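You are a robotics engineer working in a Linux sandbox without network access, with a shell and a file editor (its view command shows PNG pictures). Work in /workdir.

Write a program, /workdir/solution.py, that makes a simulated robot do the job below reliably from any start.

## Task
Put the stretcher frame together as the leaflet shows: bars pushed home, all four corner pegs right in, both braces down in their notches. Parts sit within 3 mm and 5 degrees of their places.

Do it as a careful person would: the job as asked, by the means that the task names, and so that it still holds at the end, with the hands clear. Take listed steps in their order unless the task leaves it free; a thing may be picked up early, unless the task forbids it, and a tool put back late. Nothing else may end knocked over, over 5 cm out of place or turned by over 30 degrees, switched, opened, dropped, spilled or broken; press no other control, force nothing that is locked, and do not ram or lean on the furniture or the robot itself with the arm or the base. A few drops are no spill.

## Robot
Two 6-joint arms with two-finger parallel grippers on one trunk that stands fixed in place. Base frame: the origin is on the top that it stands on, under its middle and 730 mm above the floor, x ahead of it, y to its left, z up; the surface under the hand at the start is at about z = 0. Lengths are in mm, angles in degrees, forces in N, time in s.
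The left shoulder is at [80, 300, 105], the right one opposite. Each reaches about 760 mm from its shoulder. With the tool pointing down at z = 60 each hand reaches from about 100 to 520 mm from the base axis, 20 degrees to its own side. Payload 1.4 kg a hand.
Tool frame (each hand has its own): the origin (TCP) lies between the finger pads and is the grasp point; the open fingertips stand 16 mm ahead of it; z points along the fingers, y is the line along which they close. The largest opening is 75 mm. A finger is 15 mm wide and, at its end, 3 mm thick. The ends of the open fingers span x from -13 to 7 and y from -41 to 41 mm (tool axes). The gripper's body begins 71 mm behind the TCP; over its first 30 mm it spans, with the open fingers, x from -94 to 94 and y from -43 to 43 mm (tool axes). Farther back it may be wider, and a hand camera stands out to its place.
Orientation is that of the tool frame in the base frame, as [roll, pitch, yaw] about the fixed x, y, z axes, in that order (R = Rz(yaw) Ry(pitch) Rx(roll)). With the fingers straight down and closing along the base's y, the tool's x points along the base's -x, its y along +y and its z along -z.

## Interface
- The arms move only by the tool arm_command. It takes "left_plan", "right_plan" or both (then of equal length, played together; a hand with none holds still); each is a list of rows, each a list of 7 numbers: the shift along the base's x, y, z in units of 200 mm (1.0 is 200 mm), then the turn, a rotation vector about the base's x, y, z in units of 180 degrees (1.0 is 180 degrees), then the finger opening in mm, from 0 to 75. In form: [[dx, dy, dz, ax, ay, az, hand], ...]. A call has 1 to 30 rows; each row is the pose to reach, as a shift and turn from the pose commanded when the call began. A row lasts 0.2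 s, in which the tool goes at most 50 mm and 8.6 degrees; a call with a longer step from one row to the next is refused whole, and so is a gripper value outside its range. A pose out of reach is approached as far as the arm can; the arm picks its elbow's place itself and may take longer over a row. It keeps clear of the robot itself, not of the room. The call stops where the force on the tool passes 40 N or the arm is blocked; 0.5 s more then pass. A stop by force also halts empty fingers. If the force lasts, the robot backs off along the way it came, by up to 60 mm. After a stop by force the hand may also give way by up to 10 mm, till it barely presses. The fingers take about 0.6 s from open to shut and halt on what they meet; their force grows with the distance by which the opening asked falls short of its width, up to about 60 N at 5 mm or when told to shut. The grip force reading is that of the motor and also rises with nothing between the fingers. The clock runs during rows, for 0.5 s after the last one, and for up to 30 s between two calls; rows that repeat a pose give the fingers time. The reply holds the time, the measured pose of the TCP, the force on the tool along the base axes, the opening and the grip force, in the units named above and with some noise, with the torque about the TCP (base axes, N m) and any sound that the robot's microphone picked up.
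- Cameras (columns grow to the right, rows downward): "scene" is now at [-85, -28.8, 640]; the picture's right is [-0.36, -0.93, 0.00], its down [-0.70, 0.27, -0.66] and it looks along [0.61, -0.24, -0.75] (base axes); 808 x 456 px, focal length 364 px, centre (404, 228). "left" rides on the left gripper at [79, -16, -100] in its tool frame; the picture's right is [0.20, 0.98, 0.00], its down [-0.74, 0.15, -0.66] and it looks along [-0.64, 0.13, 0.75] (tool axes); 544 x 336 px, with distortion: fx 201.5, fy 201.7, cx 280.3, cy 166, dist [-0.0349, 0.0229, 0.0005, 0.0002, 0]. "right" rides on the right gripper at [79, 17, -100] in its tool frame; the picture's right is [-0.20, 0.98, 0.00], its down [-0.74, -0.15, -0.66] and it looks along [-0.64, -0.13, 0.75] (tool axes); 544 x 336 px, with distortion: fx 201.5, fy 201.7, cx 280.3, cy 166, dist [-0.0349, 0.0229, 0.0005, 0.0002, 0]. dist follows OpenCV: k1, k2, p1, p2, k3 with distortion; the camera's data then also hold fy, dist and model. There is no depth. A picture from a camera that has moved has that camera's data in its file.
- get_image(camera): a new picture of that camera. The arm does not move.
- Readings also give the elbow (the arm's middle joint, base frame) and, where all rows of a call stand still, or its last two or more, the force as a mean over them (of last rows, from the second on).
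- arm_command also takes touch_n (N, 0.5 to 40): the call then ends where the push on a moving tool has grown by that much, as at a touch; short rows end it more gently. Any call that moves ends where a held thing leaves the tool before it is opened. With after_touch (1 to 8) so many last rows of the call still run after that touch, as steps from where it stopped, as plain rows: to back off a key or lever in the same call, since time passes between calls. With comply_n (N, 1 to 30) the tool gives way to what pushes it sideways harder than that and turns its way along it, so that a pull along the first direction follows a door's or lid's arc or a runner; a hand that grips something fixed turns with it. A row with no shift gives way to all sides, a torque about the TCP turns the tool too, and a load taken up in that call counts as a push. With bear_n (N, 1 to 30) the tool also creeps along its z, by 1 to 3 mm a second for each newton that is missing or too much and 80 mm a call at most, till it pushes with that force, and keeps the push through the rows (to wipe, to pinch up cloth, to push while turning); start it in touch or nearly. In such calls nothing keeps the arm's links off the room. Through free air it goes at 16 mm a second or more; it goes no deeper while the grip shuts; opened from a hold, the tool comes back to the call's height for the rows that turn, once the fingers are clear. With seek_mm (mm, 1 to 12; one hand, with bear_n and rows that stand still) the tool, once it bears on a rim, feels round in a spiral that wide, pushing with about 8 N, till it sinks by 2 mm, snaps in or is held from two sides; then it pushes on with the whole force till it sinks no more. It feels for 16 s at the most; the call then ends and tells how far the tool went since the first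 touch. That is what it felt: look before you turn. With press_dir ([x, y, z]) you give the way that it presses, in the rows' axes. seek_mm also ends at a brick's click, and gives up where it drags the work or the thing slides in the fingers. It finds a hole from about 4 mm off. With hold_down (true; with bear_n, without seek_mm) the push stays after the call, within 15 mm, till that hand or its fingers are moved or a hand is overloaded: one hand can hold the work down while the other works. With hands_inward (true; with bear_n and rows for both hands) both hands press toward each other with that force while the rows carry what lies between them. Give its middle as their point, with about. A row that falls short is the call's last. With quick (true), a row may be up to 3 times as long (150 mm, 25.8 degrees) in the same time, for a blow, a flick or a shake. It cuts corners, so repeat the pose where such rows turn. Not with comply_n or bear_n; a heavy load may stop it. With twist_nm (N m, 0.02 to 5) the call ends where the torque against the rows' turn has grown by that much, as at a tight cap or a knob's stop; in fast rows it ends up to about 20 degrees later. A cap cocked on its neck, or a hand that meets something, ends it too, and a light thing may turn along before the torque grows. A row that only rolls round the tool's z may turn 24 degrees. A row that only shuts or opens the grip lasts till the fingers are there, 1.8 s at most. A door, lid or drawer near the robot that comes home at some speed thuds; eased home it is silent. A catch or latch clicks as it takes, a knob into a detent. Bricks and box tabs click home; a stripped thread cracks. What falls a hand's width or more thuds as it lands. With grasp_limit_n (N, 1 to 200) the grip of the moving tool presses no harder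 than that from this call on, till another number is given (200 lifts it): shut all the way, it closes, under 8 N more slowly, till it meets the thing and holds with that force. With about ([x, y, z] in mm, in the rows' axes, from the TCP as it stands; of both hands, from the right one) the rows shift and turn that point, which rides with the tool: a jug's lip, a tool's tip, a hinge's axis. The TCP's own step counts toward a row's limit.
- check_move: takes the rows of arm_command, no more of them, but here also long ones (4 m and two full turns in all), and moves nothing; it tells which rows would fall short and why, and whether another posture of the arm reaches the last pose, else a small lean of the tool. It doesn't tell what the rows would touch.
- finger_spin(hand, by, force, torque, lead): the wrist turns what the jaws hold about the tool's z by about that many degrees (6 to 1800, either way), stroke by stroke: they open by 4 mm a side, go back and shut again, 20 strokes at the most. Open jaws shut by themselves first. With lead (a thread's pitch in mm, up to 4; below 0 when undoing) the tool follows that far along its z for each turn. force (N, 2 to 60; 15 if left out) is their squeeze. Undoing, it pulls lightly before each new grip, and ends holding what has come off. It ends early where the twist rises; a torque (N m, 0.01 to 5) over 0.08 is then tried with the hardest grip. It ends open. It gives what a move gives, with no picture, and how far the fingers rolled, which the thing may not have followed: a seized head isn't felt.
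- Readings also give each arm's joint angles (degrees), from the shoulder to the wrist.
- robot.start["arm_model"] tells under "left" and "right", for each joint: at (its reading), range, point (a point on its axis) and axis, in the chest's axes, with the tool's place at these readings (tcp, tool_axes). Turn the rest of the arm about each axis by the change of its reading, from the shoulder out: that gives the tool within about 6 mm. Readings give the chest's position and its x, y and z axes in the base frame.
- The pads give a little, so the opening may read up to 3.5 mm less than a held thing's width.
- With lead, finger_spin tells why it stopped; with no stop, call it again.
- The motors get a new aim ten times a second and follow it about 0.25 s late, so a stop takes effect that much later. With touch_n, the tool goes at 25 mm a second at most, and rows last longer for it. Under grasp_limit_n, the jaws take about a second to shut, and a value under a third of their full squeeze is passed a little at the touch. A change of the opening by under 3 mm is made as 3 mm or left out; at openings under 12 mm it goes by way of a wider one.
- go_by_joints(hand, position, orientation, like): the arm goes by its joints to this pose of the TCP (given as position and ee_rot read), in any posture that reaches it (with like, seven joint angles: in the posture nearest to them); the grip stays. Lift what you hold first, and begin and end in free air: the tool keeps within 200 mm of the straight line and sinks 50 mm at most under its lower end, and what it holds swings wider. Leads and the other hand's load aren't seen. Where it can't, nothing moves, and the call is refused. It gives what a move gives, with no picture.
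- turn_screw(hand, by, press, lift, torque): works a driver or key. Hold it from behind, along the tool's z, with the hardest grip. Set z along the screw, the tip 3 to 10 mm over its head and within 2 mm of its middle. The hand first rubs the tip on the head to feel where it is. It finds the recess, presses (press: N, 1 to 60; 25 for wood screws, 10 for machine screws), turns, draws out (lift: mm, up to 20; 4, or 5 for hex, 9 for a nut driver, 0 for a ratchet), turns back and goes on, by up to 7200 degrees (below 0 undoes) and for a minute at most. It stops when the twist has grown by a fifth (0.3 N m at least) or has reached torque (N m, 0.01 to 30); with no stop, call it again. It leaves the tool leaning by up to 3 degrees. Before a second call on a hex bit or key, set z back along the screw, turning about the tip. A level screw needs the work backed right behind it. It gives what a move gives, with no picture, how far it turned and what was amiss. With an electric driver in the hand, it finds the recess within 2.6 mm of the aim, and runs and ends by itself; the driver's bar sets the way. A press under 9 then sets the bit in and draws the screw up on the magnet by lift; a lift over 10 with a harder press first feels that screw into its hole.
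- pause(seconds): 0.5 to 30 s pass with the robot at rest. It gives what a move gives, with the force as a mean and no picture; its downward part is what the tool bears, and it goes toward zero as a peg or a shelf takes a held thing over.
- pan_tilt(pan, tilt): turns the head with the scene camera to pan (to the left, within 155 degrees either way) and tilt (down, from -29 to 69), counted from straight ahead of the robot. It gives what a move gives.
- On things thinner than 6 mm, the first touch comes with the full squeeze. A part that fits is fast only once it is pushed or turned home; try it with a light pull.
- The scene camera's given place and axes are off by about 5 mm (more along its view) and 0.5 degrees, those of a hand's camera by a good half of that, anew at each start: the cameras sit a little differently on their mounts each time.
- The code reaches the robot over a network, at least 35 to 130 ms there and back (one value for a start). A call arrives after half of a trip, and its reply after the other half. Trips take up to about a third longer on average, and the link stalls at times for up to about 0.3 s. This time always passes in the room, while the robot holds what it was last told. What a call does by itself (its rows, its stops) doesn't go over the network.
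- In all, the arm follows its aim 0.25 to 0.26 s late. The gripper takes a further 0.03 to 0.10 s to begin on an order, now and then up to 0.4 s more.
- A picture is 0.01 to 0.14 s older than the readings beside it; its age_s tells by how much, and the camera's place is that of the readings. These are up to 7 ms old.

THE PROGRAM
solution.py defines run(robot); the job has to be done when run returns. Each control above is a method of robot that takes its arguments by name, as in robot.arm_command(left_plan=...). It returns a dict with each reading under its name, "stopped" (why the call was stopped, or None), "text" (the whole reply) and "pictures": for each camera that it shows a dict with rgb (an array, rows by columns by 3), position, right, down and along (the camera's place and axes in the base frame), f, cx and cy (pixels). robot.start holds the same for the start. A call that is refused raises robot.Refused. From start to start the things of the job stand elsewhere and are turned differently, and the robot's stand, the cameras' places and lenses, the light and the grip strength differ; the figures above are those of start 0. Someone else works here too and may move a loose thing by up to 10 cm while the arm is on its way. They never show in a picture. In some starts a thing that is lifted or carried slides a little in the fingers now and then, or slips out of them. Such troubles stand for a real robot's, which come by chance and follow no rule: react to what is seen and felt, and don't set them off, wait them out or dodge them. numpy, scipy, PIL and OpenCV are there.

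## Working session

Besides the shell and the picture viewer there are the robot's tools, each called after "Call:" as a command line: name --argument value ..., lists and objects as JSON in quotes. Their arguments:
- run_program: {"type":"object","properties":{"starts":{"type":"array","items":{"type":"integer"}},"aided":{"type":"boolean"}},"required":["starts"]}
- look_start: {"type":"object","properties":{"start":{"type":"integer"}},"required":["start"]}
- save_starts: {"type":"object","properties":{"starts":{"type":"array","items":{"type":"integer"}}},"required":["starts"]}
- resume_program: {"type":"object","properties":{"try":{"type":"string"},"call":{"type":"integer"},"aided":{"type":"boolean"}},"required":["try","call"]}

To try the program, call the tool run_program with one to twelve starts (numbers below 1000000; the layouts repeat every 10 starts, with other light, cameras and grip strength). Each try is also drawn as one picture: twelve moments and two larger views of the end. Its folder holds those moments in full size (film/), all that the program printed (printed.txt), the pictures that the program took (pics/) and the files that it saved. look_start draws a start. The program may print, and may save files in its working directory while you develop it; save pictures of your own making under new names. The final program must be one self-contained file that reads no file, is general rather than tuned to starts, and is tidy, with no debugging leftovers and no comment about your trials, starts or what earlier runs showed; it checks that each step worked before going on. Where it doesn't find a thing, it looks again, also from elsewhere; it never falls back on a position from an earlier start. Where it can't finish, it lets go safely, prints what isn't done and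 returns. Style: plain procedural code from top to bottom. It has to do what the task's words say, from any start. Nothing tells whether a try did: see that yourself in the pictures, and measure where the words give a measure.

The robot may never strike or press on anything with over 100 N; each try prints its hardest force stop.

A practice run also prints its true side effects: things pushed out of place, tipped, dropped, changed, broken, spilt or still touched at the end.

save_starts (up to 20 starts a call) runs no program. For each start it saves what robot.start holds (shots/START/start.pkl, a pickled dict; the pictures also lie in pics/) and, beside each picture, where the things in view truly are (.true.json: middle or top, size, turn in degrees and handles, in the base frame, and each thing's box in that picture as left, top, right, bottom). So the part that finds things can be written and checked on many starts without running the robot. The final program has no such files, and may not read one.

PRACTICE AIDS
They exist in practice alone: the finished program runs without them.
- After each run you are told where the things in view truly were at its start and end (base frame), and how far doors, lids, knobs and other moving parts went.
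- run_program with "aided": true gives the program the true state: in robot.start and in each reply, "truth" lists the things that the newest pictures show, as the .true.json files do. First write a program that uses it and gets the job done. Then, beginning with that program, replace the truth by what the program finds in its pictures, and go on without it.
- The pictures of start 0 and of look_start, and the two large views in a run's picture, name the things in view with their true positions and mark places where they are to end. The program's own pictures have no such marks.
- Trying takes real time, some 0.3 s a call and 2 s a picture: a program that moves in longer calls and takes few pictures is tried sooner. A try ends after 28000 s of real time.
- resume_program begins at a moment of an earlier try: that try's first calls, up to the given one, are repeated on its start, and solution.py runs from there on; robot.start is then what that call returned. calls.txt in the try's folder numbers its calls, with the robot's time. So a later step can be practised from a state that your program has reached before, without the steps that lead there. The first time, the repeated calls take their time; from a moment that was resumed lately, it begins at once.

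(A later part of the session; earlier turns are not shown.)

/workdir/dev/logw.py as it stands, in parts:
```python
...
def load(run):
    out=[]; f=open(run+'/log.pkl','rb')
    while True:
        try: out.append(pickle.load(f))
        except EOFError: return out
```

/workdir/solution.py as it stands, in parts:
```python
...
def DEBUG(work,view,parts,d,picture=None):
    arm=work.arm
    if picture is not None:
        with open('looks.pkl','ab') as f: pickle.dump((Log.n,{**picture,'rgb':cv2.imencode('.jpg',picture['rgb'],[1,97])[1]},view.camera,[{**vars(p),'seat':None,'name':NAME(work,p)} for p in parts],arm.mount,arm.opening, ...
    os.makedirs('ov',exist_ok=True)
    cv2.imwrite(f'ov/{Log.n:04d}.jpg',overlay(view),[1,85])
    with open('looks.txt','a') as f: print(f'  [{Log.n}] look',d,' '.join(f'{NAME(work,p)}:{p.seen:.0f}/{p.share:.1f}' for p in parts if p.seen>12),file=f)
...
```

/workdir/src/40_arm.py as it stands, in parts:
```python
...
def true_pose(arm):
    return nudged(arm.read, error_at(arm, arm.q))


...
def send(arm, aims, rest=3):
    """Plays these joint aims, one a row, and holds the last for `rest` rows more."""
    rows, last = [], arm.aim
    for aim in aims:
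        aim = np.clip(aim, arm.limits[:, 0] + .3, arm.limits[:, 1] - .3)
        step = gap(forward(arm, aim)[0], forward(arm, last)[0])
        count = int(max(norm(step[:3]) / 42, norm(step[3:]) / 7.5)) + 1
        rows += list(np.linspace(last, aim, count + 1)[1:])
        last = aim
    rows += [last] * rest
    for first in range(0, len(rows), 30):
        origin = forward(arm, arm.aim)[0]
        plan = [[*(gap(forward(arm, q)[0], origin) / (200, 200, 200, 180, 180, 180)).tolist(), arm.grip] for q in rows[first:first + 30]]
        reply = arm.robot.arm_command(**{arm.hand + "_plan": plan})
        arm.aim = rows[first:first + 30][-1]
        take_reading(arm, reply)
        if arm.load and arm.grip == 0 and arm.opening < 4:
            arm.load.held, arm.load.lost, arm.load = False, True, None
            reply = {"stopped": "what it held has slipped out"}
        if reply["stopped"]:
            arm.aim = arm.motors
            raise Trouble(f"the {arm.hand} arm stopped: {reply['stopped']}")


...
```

```bash
cd /workdir && cat src/70_job.py
```

```text
# ---------------------------------------------------------------- the frame as it stands
# The frame's axes are those of the first long bar: x along it, y toward the second one.

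PEG_SOCKETS = (-75, -25, 25, 75)
TENON = 36  # how far a bar slides to get home


def home_of(work, part):
    return work.first.pose @ part.home


def off_from(part, goal):
    """The part's pose in the goal's frame; it is the same end for end, so the nearer way round is taken."""
    if part.pose[:3, 0] @ goal[:3, 0] < 0:
        part.pose = part.pose @ HALF_TURN
    return inverse(goal) @ part.pose


def off_home(work, part):
    return off_from(part, home_of(work, part))


def at_home(work, part, slack):
    """Whether the part is in its place to within the slack along each of the frame's axes."""
    off = part.home @ off_home(work, part) - part.home
    return not part.lost and not part.held and (np.abs(off[:3, 3]) < slack).all() and np.abs(off[:3, :3]).max() < np.radians(3)


def peg_in(work, part, x):
    """The peg that stands in this hole of the part, or None."""
    return next((peg for peg in work.pegs if peg.seat and peg.seat[0] is part and peg.seat[1][0, 3] == x), None)


def pegged(work, bar, side):
    """Whether the corner of this long and this short bar has its peg right in."""
    peg = peg_in(work, bar, side.home[0, 3])
    return peg is not None and peg.seat[1][2, 3] == BAR_TOP


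def joined(work, bar):
    return any(bar in corner and pegged(work, *corner) for corner in work.corners) or at_home(work, bar, (12 if bar is work.second else 8, 4, 2.5))


def holes_of(work, bar, side):
    """The places of a corner's hole in the long bar and of that in the short bar's tenon, both at the height of the bars' top."""
    return place_of(bar.pose, (side.home[0, 3], 0, BAR_TOP)), place_of(side.pose, (bar.home[1, 3] - SHORT_HOLE, 0, BAR_TOP))


def joint_gap(work, bar, side):
    """How far the tenon is out of the slot sideways, and how far its shoulder stands off."""
    top, tenon = holes_of(work, bar, side)
    return (tenon - top) @ work.first.pose[:3, :2] * np.sign((side.home[0, 3], SHORT_HOLE - bar.home[1, 3]))


def look_over(work, *needed):
    """Looks at the frame from two places above it."""
    for x in sorted((-50, 50), key=lambda x: norm(place_of(work.first.pose, (x, 0, 0)) - work.arm.read[:3, 3])):
        rise(work)
        work.arm.grip = 12.
        glide(work.arm, work.first.pose @ flat_pose(x, 45, 105, 90) @ pose(rotation=DOWN), 25)
        look(work, work.first, *needed)
    DEBUG_FRAME(work)


def look_along(work, *needed):
    """Looks along the line of the short bars' notches, between the open fingers."""
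    arm = work.arm
    rise(work)
    arm.grip = 75.
    posts = [work.first.pose @ flat_pose(0, SHORT_HOLE, 95, yaw) @ pose((-80, -arm.mount[1, 3], 0), DOWN) for yaw in (0, 180)]
    glide(arm, max(posts, key=lambda post: reach_to(arm, post)), 25)
    look(work, *needed)
    DEBUG_FRAME(work)


# ---------------------------------------------------------------- the bars

def hangs_on(work, part, other):
    """Whether a bar is joined, at least part of the way, to one that comes before it."""
    pair = (other, part) in work.corners[:2] or (part, other) in work.corners[2:]
    return pair and not any(bar.held or bar.lost or bar.pose[2, 3] > BOARD_TOP + 3 for bar in (part, other)) and overlap(part, other)


def carry(work, part, goal, needed, best=-26):
    """Takes a bar or brace to the pose on the board that `goal` gives; joints are drawn apart before it is lifted."""
    for other in work.bars:
        if hangs_on(work, other, part):
            put_aside(work, other)
    tenons_in = any(hangs_on(work, part, other) for other in work.bars)
    way = take(work, part, goal(), best, 30)
    if tenons_in:
        glide(work.arm, pose((TENON + 4) * work.first.pose[:3, 1]) @ true_pose(work.arm), 3, False)
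    lower(work, lambda: goal() @ way, needed)
    lay_flat(part)
    rise(work)
    look(work, *needed, part)


def put_aside(work, part):
    """Lays a bar or brace across the board beside the frame, where there is room."""
    spots = [work.board.pose @ flat_pose(s * x, 0, BOARD_TOP, 90) for x in range(220, 411, 10) for s in (-1, 1)]
    others = [other for other in work.parts[1:] if other is not part and not other.lost]
    for margin in (30, 20, 8):
        for spot in sorted(spots, key=lambda spot: norm(spot[:3, 3] - part.pose[:3, 3])):
            if not any(overlap(replace(part, pose=spot), other, margin) for other in others) and plan_carry(work, part, spot, -26, 30):
                return carry(work, part, lambda: spot, [])
    raise Trouble(f"there is no room to put the {part.kind} aside")


def make_room(work, part, *places):
    """Puts aside what lies loose where the part has to go."""
    for other in work.bars + work.braces:
        if other is not part and not joined(work, other) and any(overlap(replace(part, pose=place), other, 20) for place in places):
            if part.held:
                put_aside(work, part)
            put_aside(work, other)


def first_bar_spot(work):
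    """Along the board's near edge, near enough for the arm to reach the second long bar's place."""
    foot = place_of(inverse(work.board.pose), work.arm.points[0])
    return work.board.pose @ flat_pose(0, np.clip(foot[1] - 215, 125, 154), BOARD_TOP, 180)


def first_bar_laid(work):
    off = off_from(work.first, first_bar_spot(work))
    in_place = abs(off[0, 3]) < 25 and abs(off[1, 3]) < 12 and abs(off[2, 3]) < 2 and abs(yaw_of(off)) < 5
    return not work.first.held and (in_place or any(hangs_on(work, side, work.first) for side in work.sides))


def lay_first_bar(work):
    make_room(work, work.first, first_bar_spot(work))
    carry(work, work.first, lambda: first_bar_spot(work), [])


def push_side(work, bar, along, way, distance, opening):
    """Pushes a short bar toward the frame's middle (way 1) or away from it (-1)."""
    side = -way * np.sign(bar.home[0, 3])
    square = lambda: pose(place_of(bar.pose, (along, side * BAR_HALF, 0)), home_of(work, bar)[:3, :3] @ turn(Z, side * 90))
    push(work, bar, square, distance, opening)
    unsettle(work.bars + work.braces, 1.5, .7)


def fit_short_bar(work, bar):
    """Lays the bar before its slot and slides it home by its notch; its far end is left a little wide, to meet the second long bar."""
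    side = -np.sign(bar.home[0, 3])
    before_slot = lambda: home_of(work, bar) @ flat_pose(TENON + 6, side * 1.8, 0, side * .3)
    make_room(work, bar, home_of(work, bar), before_slot())
    for _ in range(6):
        off = off_home(work, bar)
        near, far = side * place_of(off, [(-SHORT_HOLE, 0, 0), (SHORT_HOLE, 0, 0)])[:, 1]
        lined_up = -.8 < near < 6 and abs(far - near) < 6 and -2 < off[0, 3] < TENON + 20 and abs(off[2, 3]) < 2
        if bar.held or not lined_up:
            carry(work, bar, before_slot, [work.first], -68)
            continue
        if off[0, 3] > 1.5:
            square = lambda: pose(place_of(bar.pose, (-NOTCH_HALF, 0, 0)), home_of(work, bar)[:3, :3] @ turn(Z, side * .3))
            push(work, bar, square, off[0, 3] + 2, 20, NOTCH_FLOOR + 3, 2.8)
            unsettle([work.first, bar], 1.5, .6)
        elif far < .5:
            push_side(work, bar, 55, -1, 3 - far, 20)
        elif near + far > 5:
            push_side(work, bar, -30 if near > far else 30, 1, (near + far) / 2 - 1, 40)
        else:
            return
        look_over(work, bar)
    raise Trouble("a short bar doesn't go home in the first long bar")


def push_second_bar(work, distance):
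    bar = work.second
    square = lambda: pose(place_of(bar.pose, (0, BAR_HALF, 0)), work.first.pose[:3, :3] @ turn(Z, 90))
    push(work, bar, square, distance)
    unsettle(work.bars + work.braces, 1.5, .5)


def fit_second_bar(work):
    """Lays the bar before both tenons and slides it onto them."""
    bar = work.second
    middle = lambda: np.mean([place_of(inverse(work.first.pose) @ side.pose, (SHORT_HOLE, 0, 0))[0] for side in work.sides])
    before_tenons = lambda: home_of(work, bar) @ pose((middle(), TENON + 5, 0))
    make_room(work, bar, home_of(work, bar), before_tenons())
    for _ in range(7):
        off, wide = off_home(work, bar), [joint_gap(work, bar, side)[0] for side in work.sides]
        lined_up = abs(off[0, 3] - middle()) < 4 and abs(yaw_of(off)) < 3 and -3 < off[1, 3] < TENON + 20 and abs(off[2, 3]) < 2
        DEBUG_NOTE("second", xyy(off), "wide", np.array(wide))
        if bar.held or not lined_up:
            carry(work, bar, before_tenons, work.sides)
            continue
        if off[1, 3] < 2:
            return
        if min(wide) < -1.2 and off[1, 3] > TENON - 6:
            push_side(work, work.sides[np.argmin(wide)], 55, -1, 2 - min(wide), 20)
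        else:
            push_second_bar(work, off[1, 3] + 4)
        look_over(work, bar)
    raise Trouble("the second long bar doesn't go home")


def true_up(work, most_skew=1.2):
    """Pushes the bars together where a joint gapes, and the frame square."""
    look_over(work)
    for _ in range(5):
        wide, drawn = np.reshape([joint_gap(work, *corner) for corner in work.corners], (2, 2, 2)).T
        skew = off_home(work, work.second)[0, 3]
        DEBUG_NOTE("gaps", wide.ravel(), drawn.ravel(), round(skew, 1))
        if wide.max() > 1.2:
            near, far = wide[wide.max(1).argmax()]
            push_side(work, work.sides[wide.max(1).argmax()], np.clip(20 * (far - near), -30, 30), 1, max(near, far) + 2.5, 60)
        elif abs(skew) > most_skew:
            push_side(work, work.sides[int(skew > 0)], 58, 1, .8 * abs(skew) + 3, 20)
        elif drawn.max() > 1.2 or drawn.sum(1).max() > 1.5:
            push_second_bar(work, drawn.sum(1).max() + 4)
        else:
            return
        look_over(work)


# ---------------------------------------------------------------- the pegs

def upright(arm, place):
    """The tool's pose that holds the peg in it upright at this place, the hand facing away from the arm's foot."""
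    tool = inverse(arm.in_hand)
    return flat_pose(*place, bearing_of(arm, place) - np.degrees(np.arctan2(-tool[0, 1], tool[1, 1]))) @ tool


def take_peg(work, peg, hole):
    arm = work.arm
    for bend in ELBOW_BENDS:
        for tilt in range(15, 47, 3):
            at = lambda place: flat_pose(*place, bearing_of(arm, place)) @ grasp_pose(2, tilt, 2)
            if can_carry(arm, at(peg.pose[:3, 3]), at(hole), 36, bend):
                DEBUG_NOTE("peg tilt", tilt, bend)
                return pick_up(work, peg, inverse(peg.pose) @ at(peg.pose[:3, 3]))
    raise Trouble("a peg is out of reach")


def seat_peg(peg, part, x, proud):
    peg.seat = (part, pose((x, 0, SIZES[part.kind][2] + proud * (proud > 1.5))))


def proudness(arm, peg, part, x):
    """How far the peg's head stands off the part, by where the line of sight through it passes the hole's axis."""
    eye, head = place_of(inverse(part.pose), [(true_pose(arm) @ arm.mount)[:3, 3], place_of(peg.pose, HEAD_TOP / 2 * Z)])
    ray = head - eye
    return eye[2] + ray[2] * ((x, 0) - eye[:2]) @ ray[:2] / norm(ray[:2]) ** 2 - SIZES[part.kind][2] - HEAD_TOP / 2


def spot_peg(work, peg, part, x, guesses):
    """Tells whether the peg shows in this hole of the part, about as proud as one of the guesses."""
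    for proud in guesses:
        seat_peg(peg, part, x, proud)
        with suppress(Trouble):
            look(work, peg)
            DEBUG_NOTE("proud", round(proudness(work.arm, peg, part, x), 1), peg.seen)
            seat_peg(peg, part, x, proudness(work.arm, peg, part, x))
            return True
    peg.seat, peg.lost = None, True
    return False


def stand_peg(work, part, x, aside=lambda: 0):
    """Twists the peg in the hand into a hole of the part; `aside` gives how far the hole's depth lies off its mouth."""
    arm, peg, top = work.arm, work.arm.load, SIZES[part.kind][2]
    mouth = lambda: place_of(part.pose, (x, 0, top))
    aim = lambda mm: upright(arm, mouth() + mm * Z - PEG_TIP)
    tip = lambda: place_of(true_pose(arm) @ arm.in_hand, PEG_TIP) - mouth()
    entered = lambda: norm(tip()[:2]) < 6 and tip()[2] < -3.5
    if norm(tip()[:2]) > 6:
        bring(work, aim, [part])
    for _ in range(6):
        if not entered():
            glide(arm, aim(5), 4)
            look(work, part)
            servo(work, lambda: aim(2.5), [part], (.6, .6, 1.2, 2, 2, 3), place_of(arm.in_hand, PEG_TIP))
            DEBUG_NOTE("hover", tip())
            sink(work, tip()[2] + 4.5)
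            DEBUG_STROKE(tip()[2] + 19.3, arm.force)
        proud = work_in(arm, upright(arm, mouth() + aside() / 2), place_of(arm.in_hand, PEG_TIP), 9)
        DEBUG_NOTE("peg")
        if entered():
            break
    else:
        raise Trouble("a peg doesn't find its hole")
    let_go(work)
    seat_peg(peg, part, x, proud)
    unsettle(work.bars, 1, .4)
    rise(work)
    if not spot_peg(work, peg, part, x, (proud, 0, 10)):
        raise Trouble("a peg doesn't stand in its hole")


def find_standing_pegs(work):
    """Looks for the lost pegs in the holes that should be free."""
    holes = [(bar, side.home[0, 3]) for bar, side in work.corners] + [(work.holder, x) for x in PEG_SOCKETS]
    mouth = lambda hole: place_of(hole[0].pose, (hole[1], 0, SIZES[hole[0].kind][2]))
    for peg in work.pegs:
        for hole in sorted(holes, key=lambda hole: norm(mouth(hole) - peg.pose[:3, 3])):
            if peg.lost and not peg_in(work, *hole):
                look_from(work, mouth(hole))
                spot_peg(work, peg, *hole, (0, 10))


def fit_peg(work, bar, side):
    if not work.arm.load:
        true_up(work, 3)
        spare = [peg for peg in work.pegs if peg.seat and peg.seat[0] is work.holder]
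        peg = peg_in(work, bar, side.home[0, 3]) or min(spare, key=lambda peg: norm(peg.pose[:2, 3] - work.arm.points[0, :2]), default=None)
        if peg is None:
            raise Trouble("no peg is left in the holder")
        take_peg(work, peg, holes_of(work, bar, side)[0])
    stand_peg(work, bar, side.home[0, 3], lambda: np.diff(holes_of(work, bar, side), axis=0)[0])


# ---------------------------------------------------------------- the braces
# A brace goes in rolled, so that its low edge finds the notches and then pushes them into line with it.
# The short one's strokes are lists of: mm along, mm toward the low side, height of the low edge, roll, and the rows that the step lasts.

HOVER = (0, -4, 13, 9, 0)
ENTER = [HOVER, (0, -4, 4, 9, 7), (-3, -1, 3.5, 9, 4), (3, 2, 3, 9, 5), (-3, 5, 2.5, 9, 5), (3, 6, 1.5, 8, 5), (0, 4, 1, 7, 4)]
SEAT = [(0, 2, 1, 4, 0), (1.5, 1.5, -2, 1, 5), (-1.5, 0, -3.5, 0, 5), (0, 0, -3.5, 0, 3)]
LAP_LEAD = 7  # the long brace enters this far off its place lengthwise, so that its full depth pushes the short brace's lap into line


def brace_goal(work, brace):
    """Where a brace has to go: on the line between its two notches, with its lap where the other brace crosses."""
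    short = brace.kind == "short brace"
    a, b = (bar.pose[:3, 3] for bar in ((work.first, work.second) if short else work.sides))
    line = flat_pose(*(a + b)[:2] / 2, BOARD_TOP + BRACE_SEAT, np.degrees(np.arctan2(b[1] - a[1], b[0] - a[0])))
    crossing = place_of(inverse(line), [part.pose[:3, 3] for part in (work.sides if short else work.braces[:1])]).mean(0)
    return line @ pose((crossing[0], 0, 0))


def brace_miss(work, brace):
    """How far each end of a brace is off its place: along, across and up."""
    ends = np.outer((-1, 1), (SIZES[brace.kind][0] / 2 - 18, 0, 0))
    return place_of(off_from(replace(brace), brace_goal(work, brace)), ends) - ends


def brace_down(work, brace):
    return not brace.held and not brace.lost and (np.abs(brace_miss(work, brace)) < (3.5, 2.2, 2.5)).all()


def check_brace(work, brace, height):
    """Looks how a brace lies that was left about so high over its seat."""
    unsettle(work.bars + work.braces, 2, .6)
    lay_flat(brace, BOARD_TOP + BRACE_SEAT + height)
    brace.spread = spread_about(brace.pose, spread_of(1.5, 1.5, 3, 1, 1.2, .4), brace)
    look_over(work, brace)
    DEBUG_NOTE("front", brace_miss(work, brace).ravel(), 'lap', brace_miss(work, work.braces[0])[0, 0].round(2))
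    if brace_miss(work, brace)[:, 2].max() < 4:
        look_along(work, brace)
        DEBUG_NOTE("side", brace_miss(work, brace).ravel(), 'lap', brace_miss(work, work.braces[0])[0, 0].round(2))
    if brace_down(work, brace):
        lay_flat(brace, BOARD_TOP + BRACE_SEAT)


def drag_frame(work, shift):
    for part in work.bars + [brace for brace in work.braces if brace_down(work, brace)]:
        part.pose = pose(shift * (1, 1, 0)) @ part.pose


def rolled(goal, side, along, across, height, roll, *_):
    """A brace's pose that is so far off its goal, and rolled about its lower edge on this side."""
    edge = pose((0, side * BRACE_HALF, 0))
    return goal @ pose((along, side * across, height)) @ edge @ pose(rotation=turn(X, -side * roll)) @ inverse(edge)


def sink_short_brace(work, brace, way, side):
    """One try at bringing the brace in the hand down into its notches."""
    arm = work.arm
    hover = lambda mm: lifted(rolled(brace_goal(work, brace) @ way, side, *HOVER), mm) @ inverse(arm.in_hand)
    bring(work, hover, [])
    glide(arm, hover(3), 4)
    look(work)
    servo(work, lambda: hover(0), [], (1.3, 1.3, 1.5, 1, .6, .45), arm.in_hand[:3, 3])
    goal = brace_goal(work, brace) @ way
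    for steps in (ENTER, SEAT):
        rows = np.vstack([np.linspace(a, b, b[-1] + 1)[1:] for a, b in zip(steps, steps[1:])])
        ease(arm, [rolled(goal, side, *row) @ inverse(arm.in_hand) for row in rows])
    drag_frame(work, (true_pose(arm) @ arm.in_hand - goal)[:3, 3])
    unsettle(work.bars, 2.5, .7)
    look(work)
    DEBUG_NOTE(brace.kind, brace_miss(work, brace).ravel(), 'frame moved', xyy(inverse(goal) @ brace_goal(work, brace) @ way))
    return brace_miss(work, brace)[:, 2].mean() < 3


def fit_short_brace(work, brace):
    arm = work.arm
    if not brace.held:
        true_up(work, 1.8)
        if overlap(work.braces[1], replace(brace, pose=home_of(work, brace))):
            put_aside(work, work.braces[1])
    way = take(work, brace, brace_goal(work, brace), -45, 40)
    hover = lambda side: rolled(brace_goal(work, brace) @ way, side, *HOVER) @ inverse(arm.in_hand)
    for side in 2 * sorted((-1, 1), key=lambda side: reach_to(arm, hover(side), bend=40) < 2):
        if reach_to(arm, hover(side)) > 1 and sink_short_brace(work, brace, way, side):
            let_go(work)
            return check_brace(work, brace, 0)
    put_aside(work, brace)
    raise Trouble("the short brace doesn't go down")


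def tip_in(work, brace, favoured):
    """Lays the long brace on the frame just beside its notches, so that one edge tips into them, and sweeps the rest in with one finger.

    It is laid to the side to which the short brace's lap is off, or else to the favoured one."""
    arm = work.arm
    way = take(work, brace, brace_goal(work, brace), -32, 40)
    lap = (inverse(brace_goal(work, brace)) @ work.braces[0].pose)[1, 3]
    aside = np.sign(lap + .3 * favoured) * (4.5 + .6 * abs(lap))
    lead = LAP_LEAD * np.sign((way @ inverse(arm.in_hand))[0, 3])
    DEBUG_NOTE("lap", round(lap, 2), "aside", round(aside, 1), "hand", round(inverse(arm.in_hand)[0, 3]))
    lower(work, lambda: brace_goal(work, brace) @ pose((lead, aside, BAR_TOP - BRACE_SEAT)) @ way, [])
    here, across = true_pose(arm), -np.sign(aside) * brace_goal(work, brace)[:3, 1]
    glide(arm, pose((FINGER_ROOM + abs(aside) + 5.5) * across - 3 * Z) @ here, 2.5, False)
    swept = (true_pose(arm) - here)[:3, 3] @ across - FINGER_ROOM
    glide(arm, pose(FINGER_ROOM * across - 3 * Z) @ here, 3, False)
    brace.pose = pose(swept * across) @ brace.pose
    drag_frame(work, max(swept - abs(aside), 0) * across)
    check_brace(work, brace, LAP_FLOOR)


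def slide_onto_lap(work, brace):
    """Pushes the long brace's jutting end in, till its lap drops over the short brace."""
    along = off_from(brace, brace_goal(work, brace))[0, 3]
    end = lambda: flat_pose(*place_of(brace.pose, (np.sign(along) * SIZES[brace.kind][0] / 2, 0, 0))[:2], BOARD_TOP,
                            yaw_of(brace_goal(work, brace)) + 180 * (along < 0))
    push(work, brace, end, abs(along) + 3.5, 8, NOTCH_FLOOR + 4)
    check_brace(work, brace, 2)


def fit_long_brace(work, brace):
    if not brace.held:
        true_up(work, 1.8)
    for attempt in range(7):
        along, across, up = brace_miss(work, brace).T
        if brace_down(work, brace):
            return
        if not brace.held and 2.5 < abs(along[0]) < 16 and np.abs(across).max() < 2.5 and up.mean() < 6.5:
            slide_onto_lap(work, brace)
        else:
            tip_in(work, brace, attempt and (-1) ** attempt * attempt)
```

```bash
cd /workdir && cat src/80_run.py dev/dbg.py; ls runs | tail -30
```

```text
# ---------------------------------------------------------------- the job

def sight_board(robot, arms):
    for pan in (None, -30., 0., -60., 30., 60.):
        if pan is not None:
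            robot.pan_tilt(pan=pan, tilt=48.)
        board = find_board(scene_view(robot, arms))
        if board:
            board.spread = lying(0, 0)
            return board
    raise Trouble("the work board is nowhere to be seen")


def start_work(robot):
    """Finds the board and the parts, and gives each part its place in the frame."""
    arms = [new_arm(robot, hand) for hand in ("left", "right")]
    board = sight_board(robot, arms)
    arm = min(arms, key=lambda a: norm(a.points[0] - board.pose[:3, 3]))
    arm.mount = fit_mount(robot.start["pictures"][arm.hand], arm.mount, arm.opening)
    work = SimpleNamespace(arm=arm, arms=arms, board=board, parts=[board])
    take_up_aim(arm)
    missing = ["long bar", "long bar", "short bar", "short bar", "long brace", "short brace", "holder"]
    for attempt in range(6):
        for part in find_parts(work, missing, attempt):
            work.parts.append(part)
            missing.remove(part.kind)
        if not missing:
            break
    else:
        raise Trouble(f"the {missing[0]} is nowhere to be seen")
    of_kind = lambda kind: [part for part in work.parts if part.kind == kind]
    work.first, work.second = sorted(of_kind("long bar"), key=lambda bar: norm(bar.pose[:3, 3] - first_bar_spot(work)[:3, 3]))
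    work.sides = sorted(of_kind("short bar"), key=lambda bar: -place_of(inverse(board.pose), bar.pose[:3, 3])[0])
    work.bars, work.braces, work.holder = [work.first, *work.sides, work.second], of_kind("short brace") + of_kind("long brace"), of_kind("holder")[0]
    work.corners = [(bar, side) for bar in (work.first, work.second) for side in work.sides]
    homes = [(0, 0, 0, 0), (-LONG_HOLE, SHORT_HOLE, 0, 90), (LONG_HOLE, SHORT_HOLE, 0, 90), (0, 2 * SHORT_HOLE, 0, 0),
             (0, SHORT_HOLE, BRACE_SEAT, 90), (0, SHORT_HOLE, BRACE_SEAT, 0)]
    for part, home in zip(work.bars + work.braces, homes):
        part.home = flat_pose(*home)
    sockets = [pose((x, 0, HOLDER_TOP)) for x in PEG_SOCKETS]
    work.pegs = [Part("peg", work.holder.pose @ socket, lying(1, 0), seat=(work.holder, socket)) for socket in sockets]
    work.parts += work.pegs
    return work


def get_bearings(work):
    """Sweeps the hand's camera over the board, to learn how far the arm's readings are off."""
    for bearing, reach in ((42, 330), (15, 270), (-15, 270), (-42, 330))[::1 if work.arm.q[0] > 0 else -1]:
        glide(work.arm, post(work, bearing, reach), 30)
        look(work)


def steps_left(work):
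    """The leaflet's steps that aren't done, in their order: what is amiss, the parts that the hand may hold for it, and the step."""
    steps = [] if first_bar_laid(work) else [("the first long bar isn't laid out", [work.first], lay_first_bar)]
    steps += [("a short bar isn't home", [bar], fit_short_bar, bar) for bar in work.sides if not joined(work, bar)]
    if not joined(work, work.second):
        steps.append(("the second long bar isn't home", [work.second], fit_second_bar))
    steps += [("a corner peg isn't in", work.pegs, fit_peg, *corner) for corner in work.corners if not pegged(work, *corner)]
    steps += [(f"the {brace.kind} isn't down", [brace], step, brace)
              for brace, step in zip(work.braces, (fit_short_brace, fit_long_brace)) if not brace_down(work, brace)]
    if not steps and not (at_home(work, work.second, 1.8) and all(at_home(work, part, 2.5) for part in work.sides + work.braces)):
        steps.append(("the frame isn't square", [], true_up))
    return steps


def empty_hand(work):
    if work.arm.load in work.pegs:
        stand_peg(work, work.holder, next(x for x in PEG_SOCKETS if not peg_in(work, work.holder, x)))
    elif work.arm.load:
        put_aside(work, work.arm.load)


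def recover(work):
    """After a mishap: backs off and looks for what has gone astray."""
    rise(work)
    take_up_aim(work.arm)
    find_lost(work)
    if not work.arm.load:
        get_bearings(work)
        find_standing_pegs(work)


def assemble(work, mishaps):
    shaken = False
    for _ in range(40):
        try:
            if shaken:
                recover(work)
            elif not work.arm.learned:
                get_bearings(work)
            shaken = False
            find_lost(work)
            if not (steps := steps_left(work)):
                return
            DEBUG_STEP(work, steps[0][0])
            amiss, may_hold, step, *parts = steps[0]
            if work.arm.load not in may_hold:
                empty_hand(work)
            step(work, *parts)
            if steps[0] in steps_left(work):
                raise Trouble(amiss)
        except (Trouble, work.arm.robot.Refused) as trouble:
            print("Trouble:", trouble)
            shaken, mishaps = True, mishaps - 1
            if mishaps < 0:
                return


def stand_back(work):
    """Leaves the hand empty and high above the board's side."""
    arm = work.arm
    for last_resort in (False, True):
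        try:
            if not last_resort:
                empty_hand(work)
            elif arm.load:
                sink(work, place_of(true_pose(arm) @ arm.in_hand, SHAPES[arm.load.kind].edges[:, :3])[:, 2].min() - BOARD_TOP - BAR_TOP)
                let_go(work)
            rise(work)
            glide(arm, post(work, -42), 25)
            return
        except (Trouble, arm.robot.Refused) as trouble:
            print("Trouble:", trouble)


def run(robot):
    try:
        work = start_work(robot)
    except (Trouble, robot.Refused) as trouble:
        print(f"Nothing is done: {trouble}.")
        return
    assemble(work, mishaps=12)
    stand_back(work)
    left = [amiss for amiss, *_ in steps_left(work)]
    print(f"Not done: {'; '.join(left)}." if left else "The frame is together.")


import pickle, os, copy
np.set_printoptions(precision=1,suppress=True,linewidth=220)
class Log:
    def __init__(s, robot):
        s.r=robot; s.start=robot.start; s.Refused=robot.Refused; s.f=open('log.pkl','wb'); Log.n=0
        pickle.dump(('start',{},robot.start),s.f); s.f.flush()
    def __getattr__(s,name):
        def call(**kw):
            r=getattr(s.r,name)(**kw); Log.n+=1
            pickle.dump((name,kw,{k:v for k,v in r.items() if k!='pictures' or kw.get('camera')=='scene'}),s.f); s.f.flush()
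            return r
        return call
def overlay(view,s=2):
    im=cv2.resize(view.rgb.astype(np.uint8)[:,:,::-1],None,fx=s,fy=s,interpolation=cv2.INTER_CUBIC)
    if hasattr(view,'debug'):
        samples,offsets,match,motion,step,good=view.debug
        px=samples.pixels+samples.normals*(motion@step)[:,None]
        for p,g,w in zip(px,good,samples.weight):
            cv2.circle(im,tuple(np.round(((p+.5)*s-.5)*8).astype(int)),7,((0,200,0) if w>.5 else (200,200,0)) if g else (0,0,255),-1,cv2.LINE_AA,3)
    return im
def NAME(work,p):
    if not hasattr(work,'pegs'): return p.kind
    for n,q in zip(['A','S0','S1','B','sb','lb','h','p0','p1','p2','p3','bd'],work.bars+work.braces+[work.holder]+work.pegs+[work.board]):
        if q is p: return n
    return p.kind
def DEBUG(work,view,parts,d,picture=None):
    arm=work.arm
    if picture is not None:
        with open('looks.pkl','ab') as f: pickle.dump((Log.n,{**picture,'rgb':cv2.imencode('.jpg',picture['rgb'],[1,97])[1]},view.camera,[{**vars(p),'seat':None,'name':NAME(work,p)} for p in parts],arm.mount,arm.opening,d,error_spread(arm)),f)
    os.makedirs('ov',exist_ok=True)
    cv2.imwrite(f'ov/{Log.n:04d}.jpg',overlay(view),[1,85])
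    with open('looks.txt','a') as f: print(f'  [{Log.n}] look',d,' '.join(f'{NAME(work,p)}:{p.seen:.0f}/{p.share:.1f}' for p in parts if p.seen>12),file=f)
def xyy(T): return np.r_[T[:2,3],yaw_of(T)]
def DEBUG_FRAME(work):
    print('frame A',xyy(work.first.pose),*[f'{NAME(work,p)} {xyy(o).round(2).tolist()}' for p in work.bars[1:]+work.braces for o in [off_home(work,p)] if norm(o[:3,3])<70])
_print=print; LOUD=False
def print(*a,**k):
    if 'file' in k: return _print(*a,**k)
    if str(a[0]).startswith(('Trouble','Not','The frame','found')) or LOUD: _print(f'[{Log.n}]',*a)
    with open('looks.txt','a') as f: _print(f'[{Log.n}]',*a,file=f)
def SAVE(work,name):
    robots=[a.robot for a in work.arms]
    for a in work.arms: a.robot=None
    ids={id(p):i for i,p in enumerate(work.parts)}
    class P(pickle.Pickler):
        def persistent_id(s,o): return ids.get(id(o))
    with open(f'ck_{name}.pkl','wb') as f:
        pickle.dump(len(ids),f); P(f).dump((Log.n,work,[vars(p) for p in work.parts]))
    for a,r in zip(work.arms,robots): a.robot=r
def LOAD(robot,path):
    f=open(path,'rb'); parts=[Part(None,None,None) for _ in range(pickle.load(f))]
    class U(pickle.Unpickler):
        def persistent_load(s,i): return parts[i]
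    Log.n,work,fields=U(f).load()
    for p,v in zip(parts,fields): vars(p).update(v)
    for a in work.arms: a.robot=robot
    return work
def DEBUG_TRIM(arm,step,way,aim):
    with open('trims.pkl','ab') as f: pickle.dump((Log.n,arm.q,arm.aim,arm.way,arm.taken_up,arm.lag.copy(),step,aim),f)
STROKES=[]
def DEBUG_STROKE(h,f): STROKES.append(f'{h:.1f}({f[2]:.0f})')
def DEBUG_NOTE(*a):
    print(*a,*STROKES); STROKES.clear()
def DEBUG_STEP(work,name):
    with open('looks.txt','a') as f: _print(f'[{Log.n}] STEP',name,file=f)
    SAVE(work,str(Log.n))
025_start45
025_start49
025_start50
025_start51
025_start53
025_start54
025_start55
025_start56
025_start57
025_start58
025_start59
025_start65
026_start56
027_start53
028_start53
029_start53
030_start56
031_start45
031_start60
031_start61
031_start62
031_start63
031_start64
031_start66
031_start67
031_start68
031_start69
031_start70
031_start75
032_start64
```

```bash
cd /workdir && python3 - <<'E'
import re
p='src/40_arm.py'; s=open(p).read()
s=s.replace("""            arm.load.held, arm.load.lost, arm.load = False, True, None
""","""            arm.load.pose = true_pose(arm) @ arm.in_hand
            arm.load.held, arm.load.lost, arm.load = False, True, None
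""")
open(p,'w').write(s)
E
cat > mkfinal <<'E'
#!/bin/bash
cd /workdir; cat src/[0-9]*.py | grep -v -E '^\s*(DEBUG|view\.debug)' > solution.py; python3 -m py_compile solution.py; rm -rf __pycache__; grep -n -i debug solution.py; wc -l solution.py
E
chmod +x mkfinal; ./mkfinal; ./mk e4
```

```text
1755 solution.py
```

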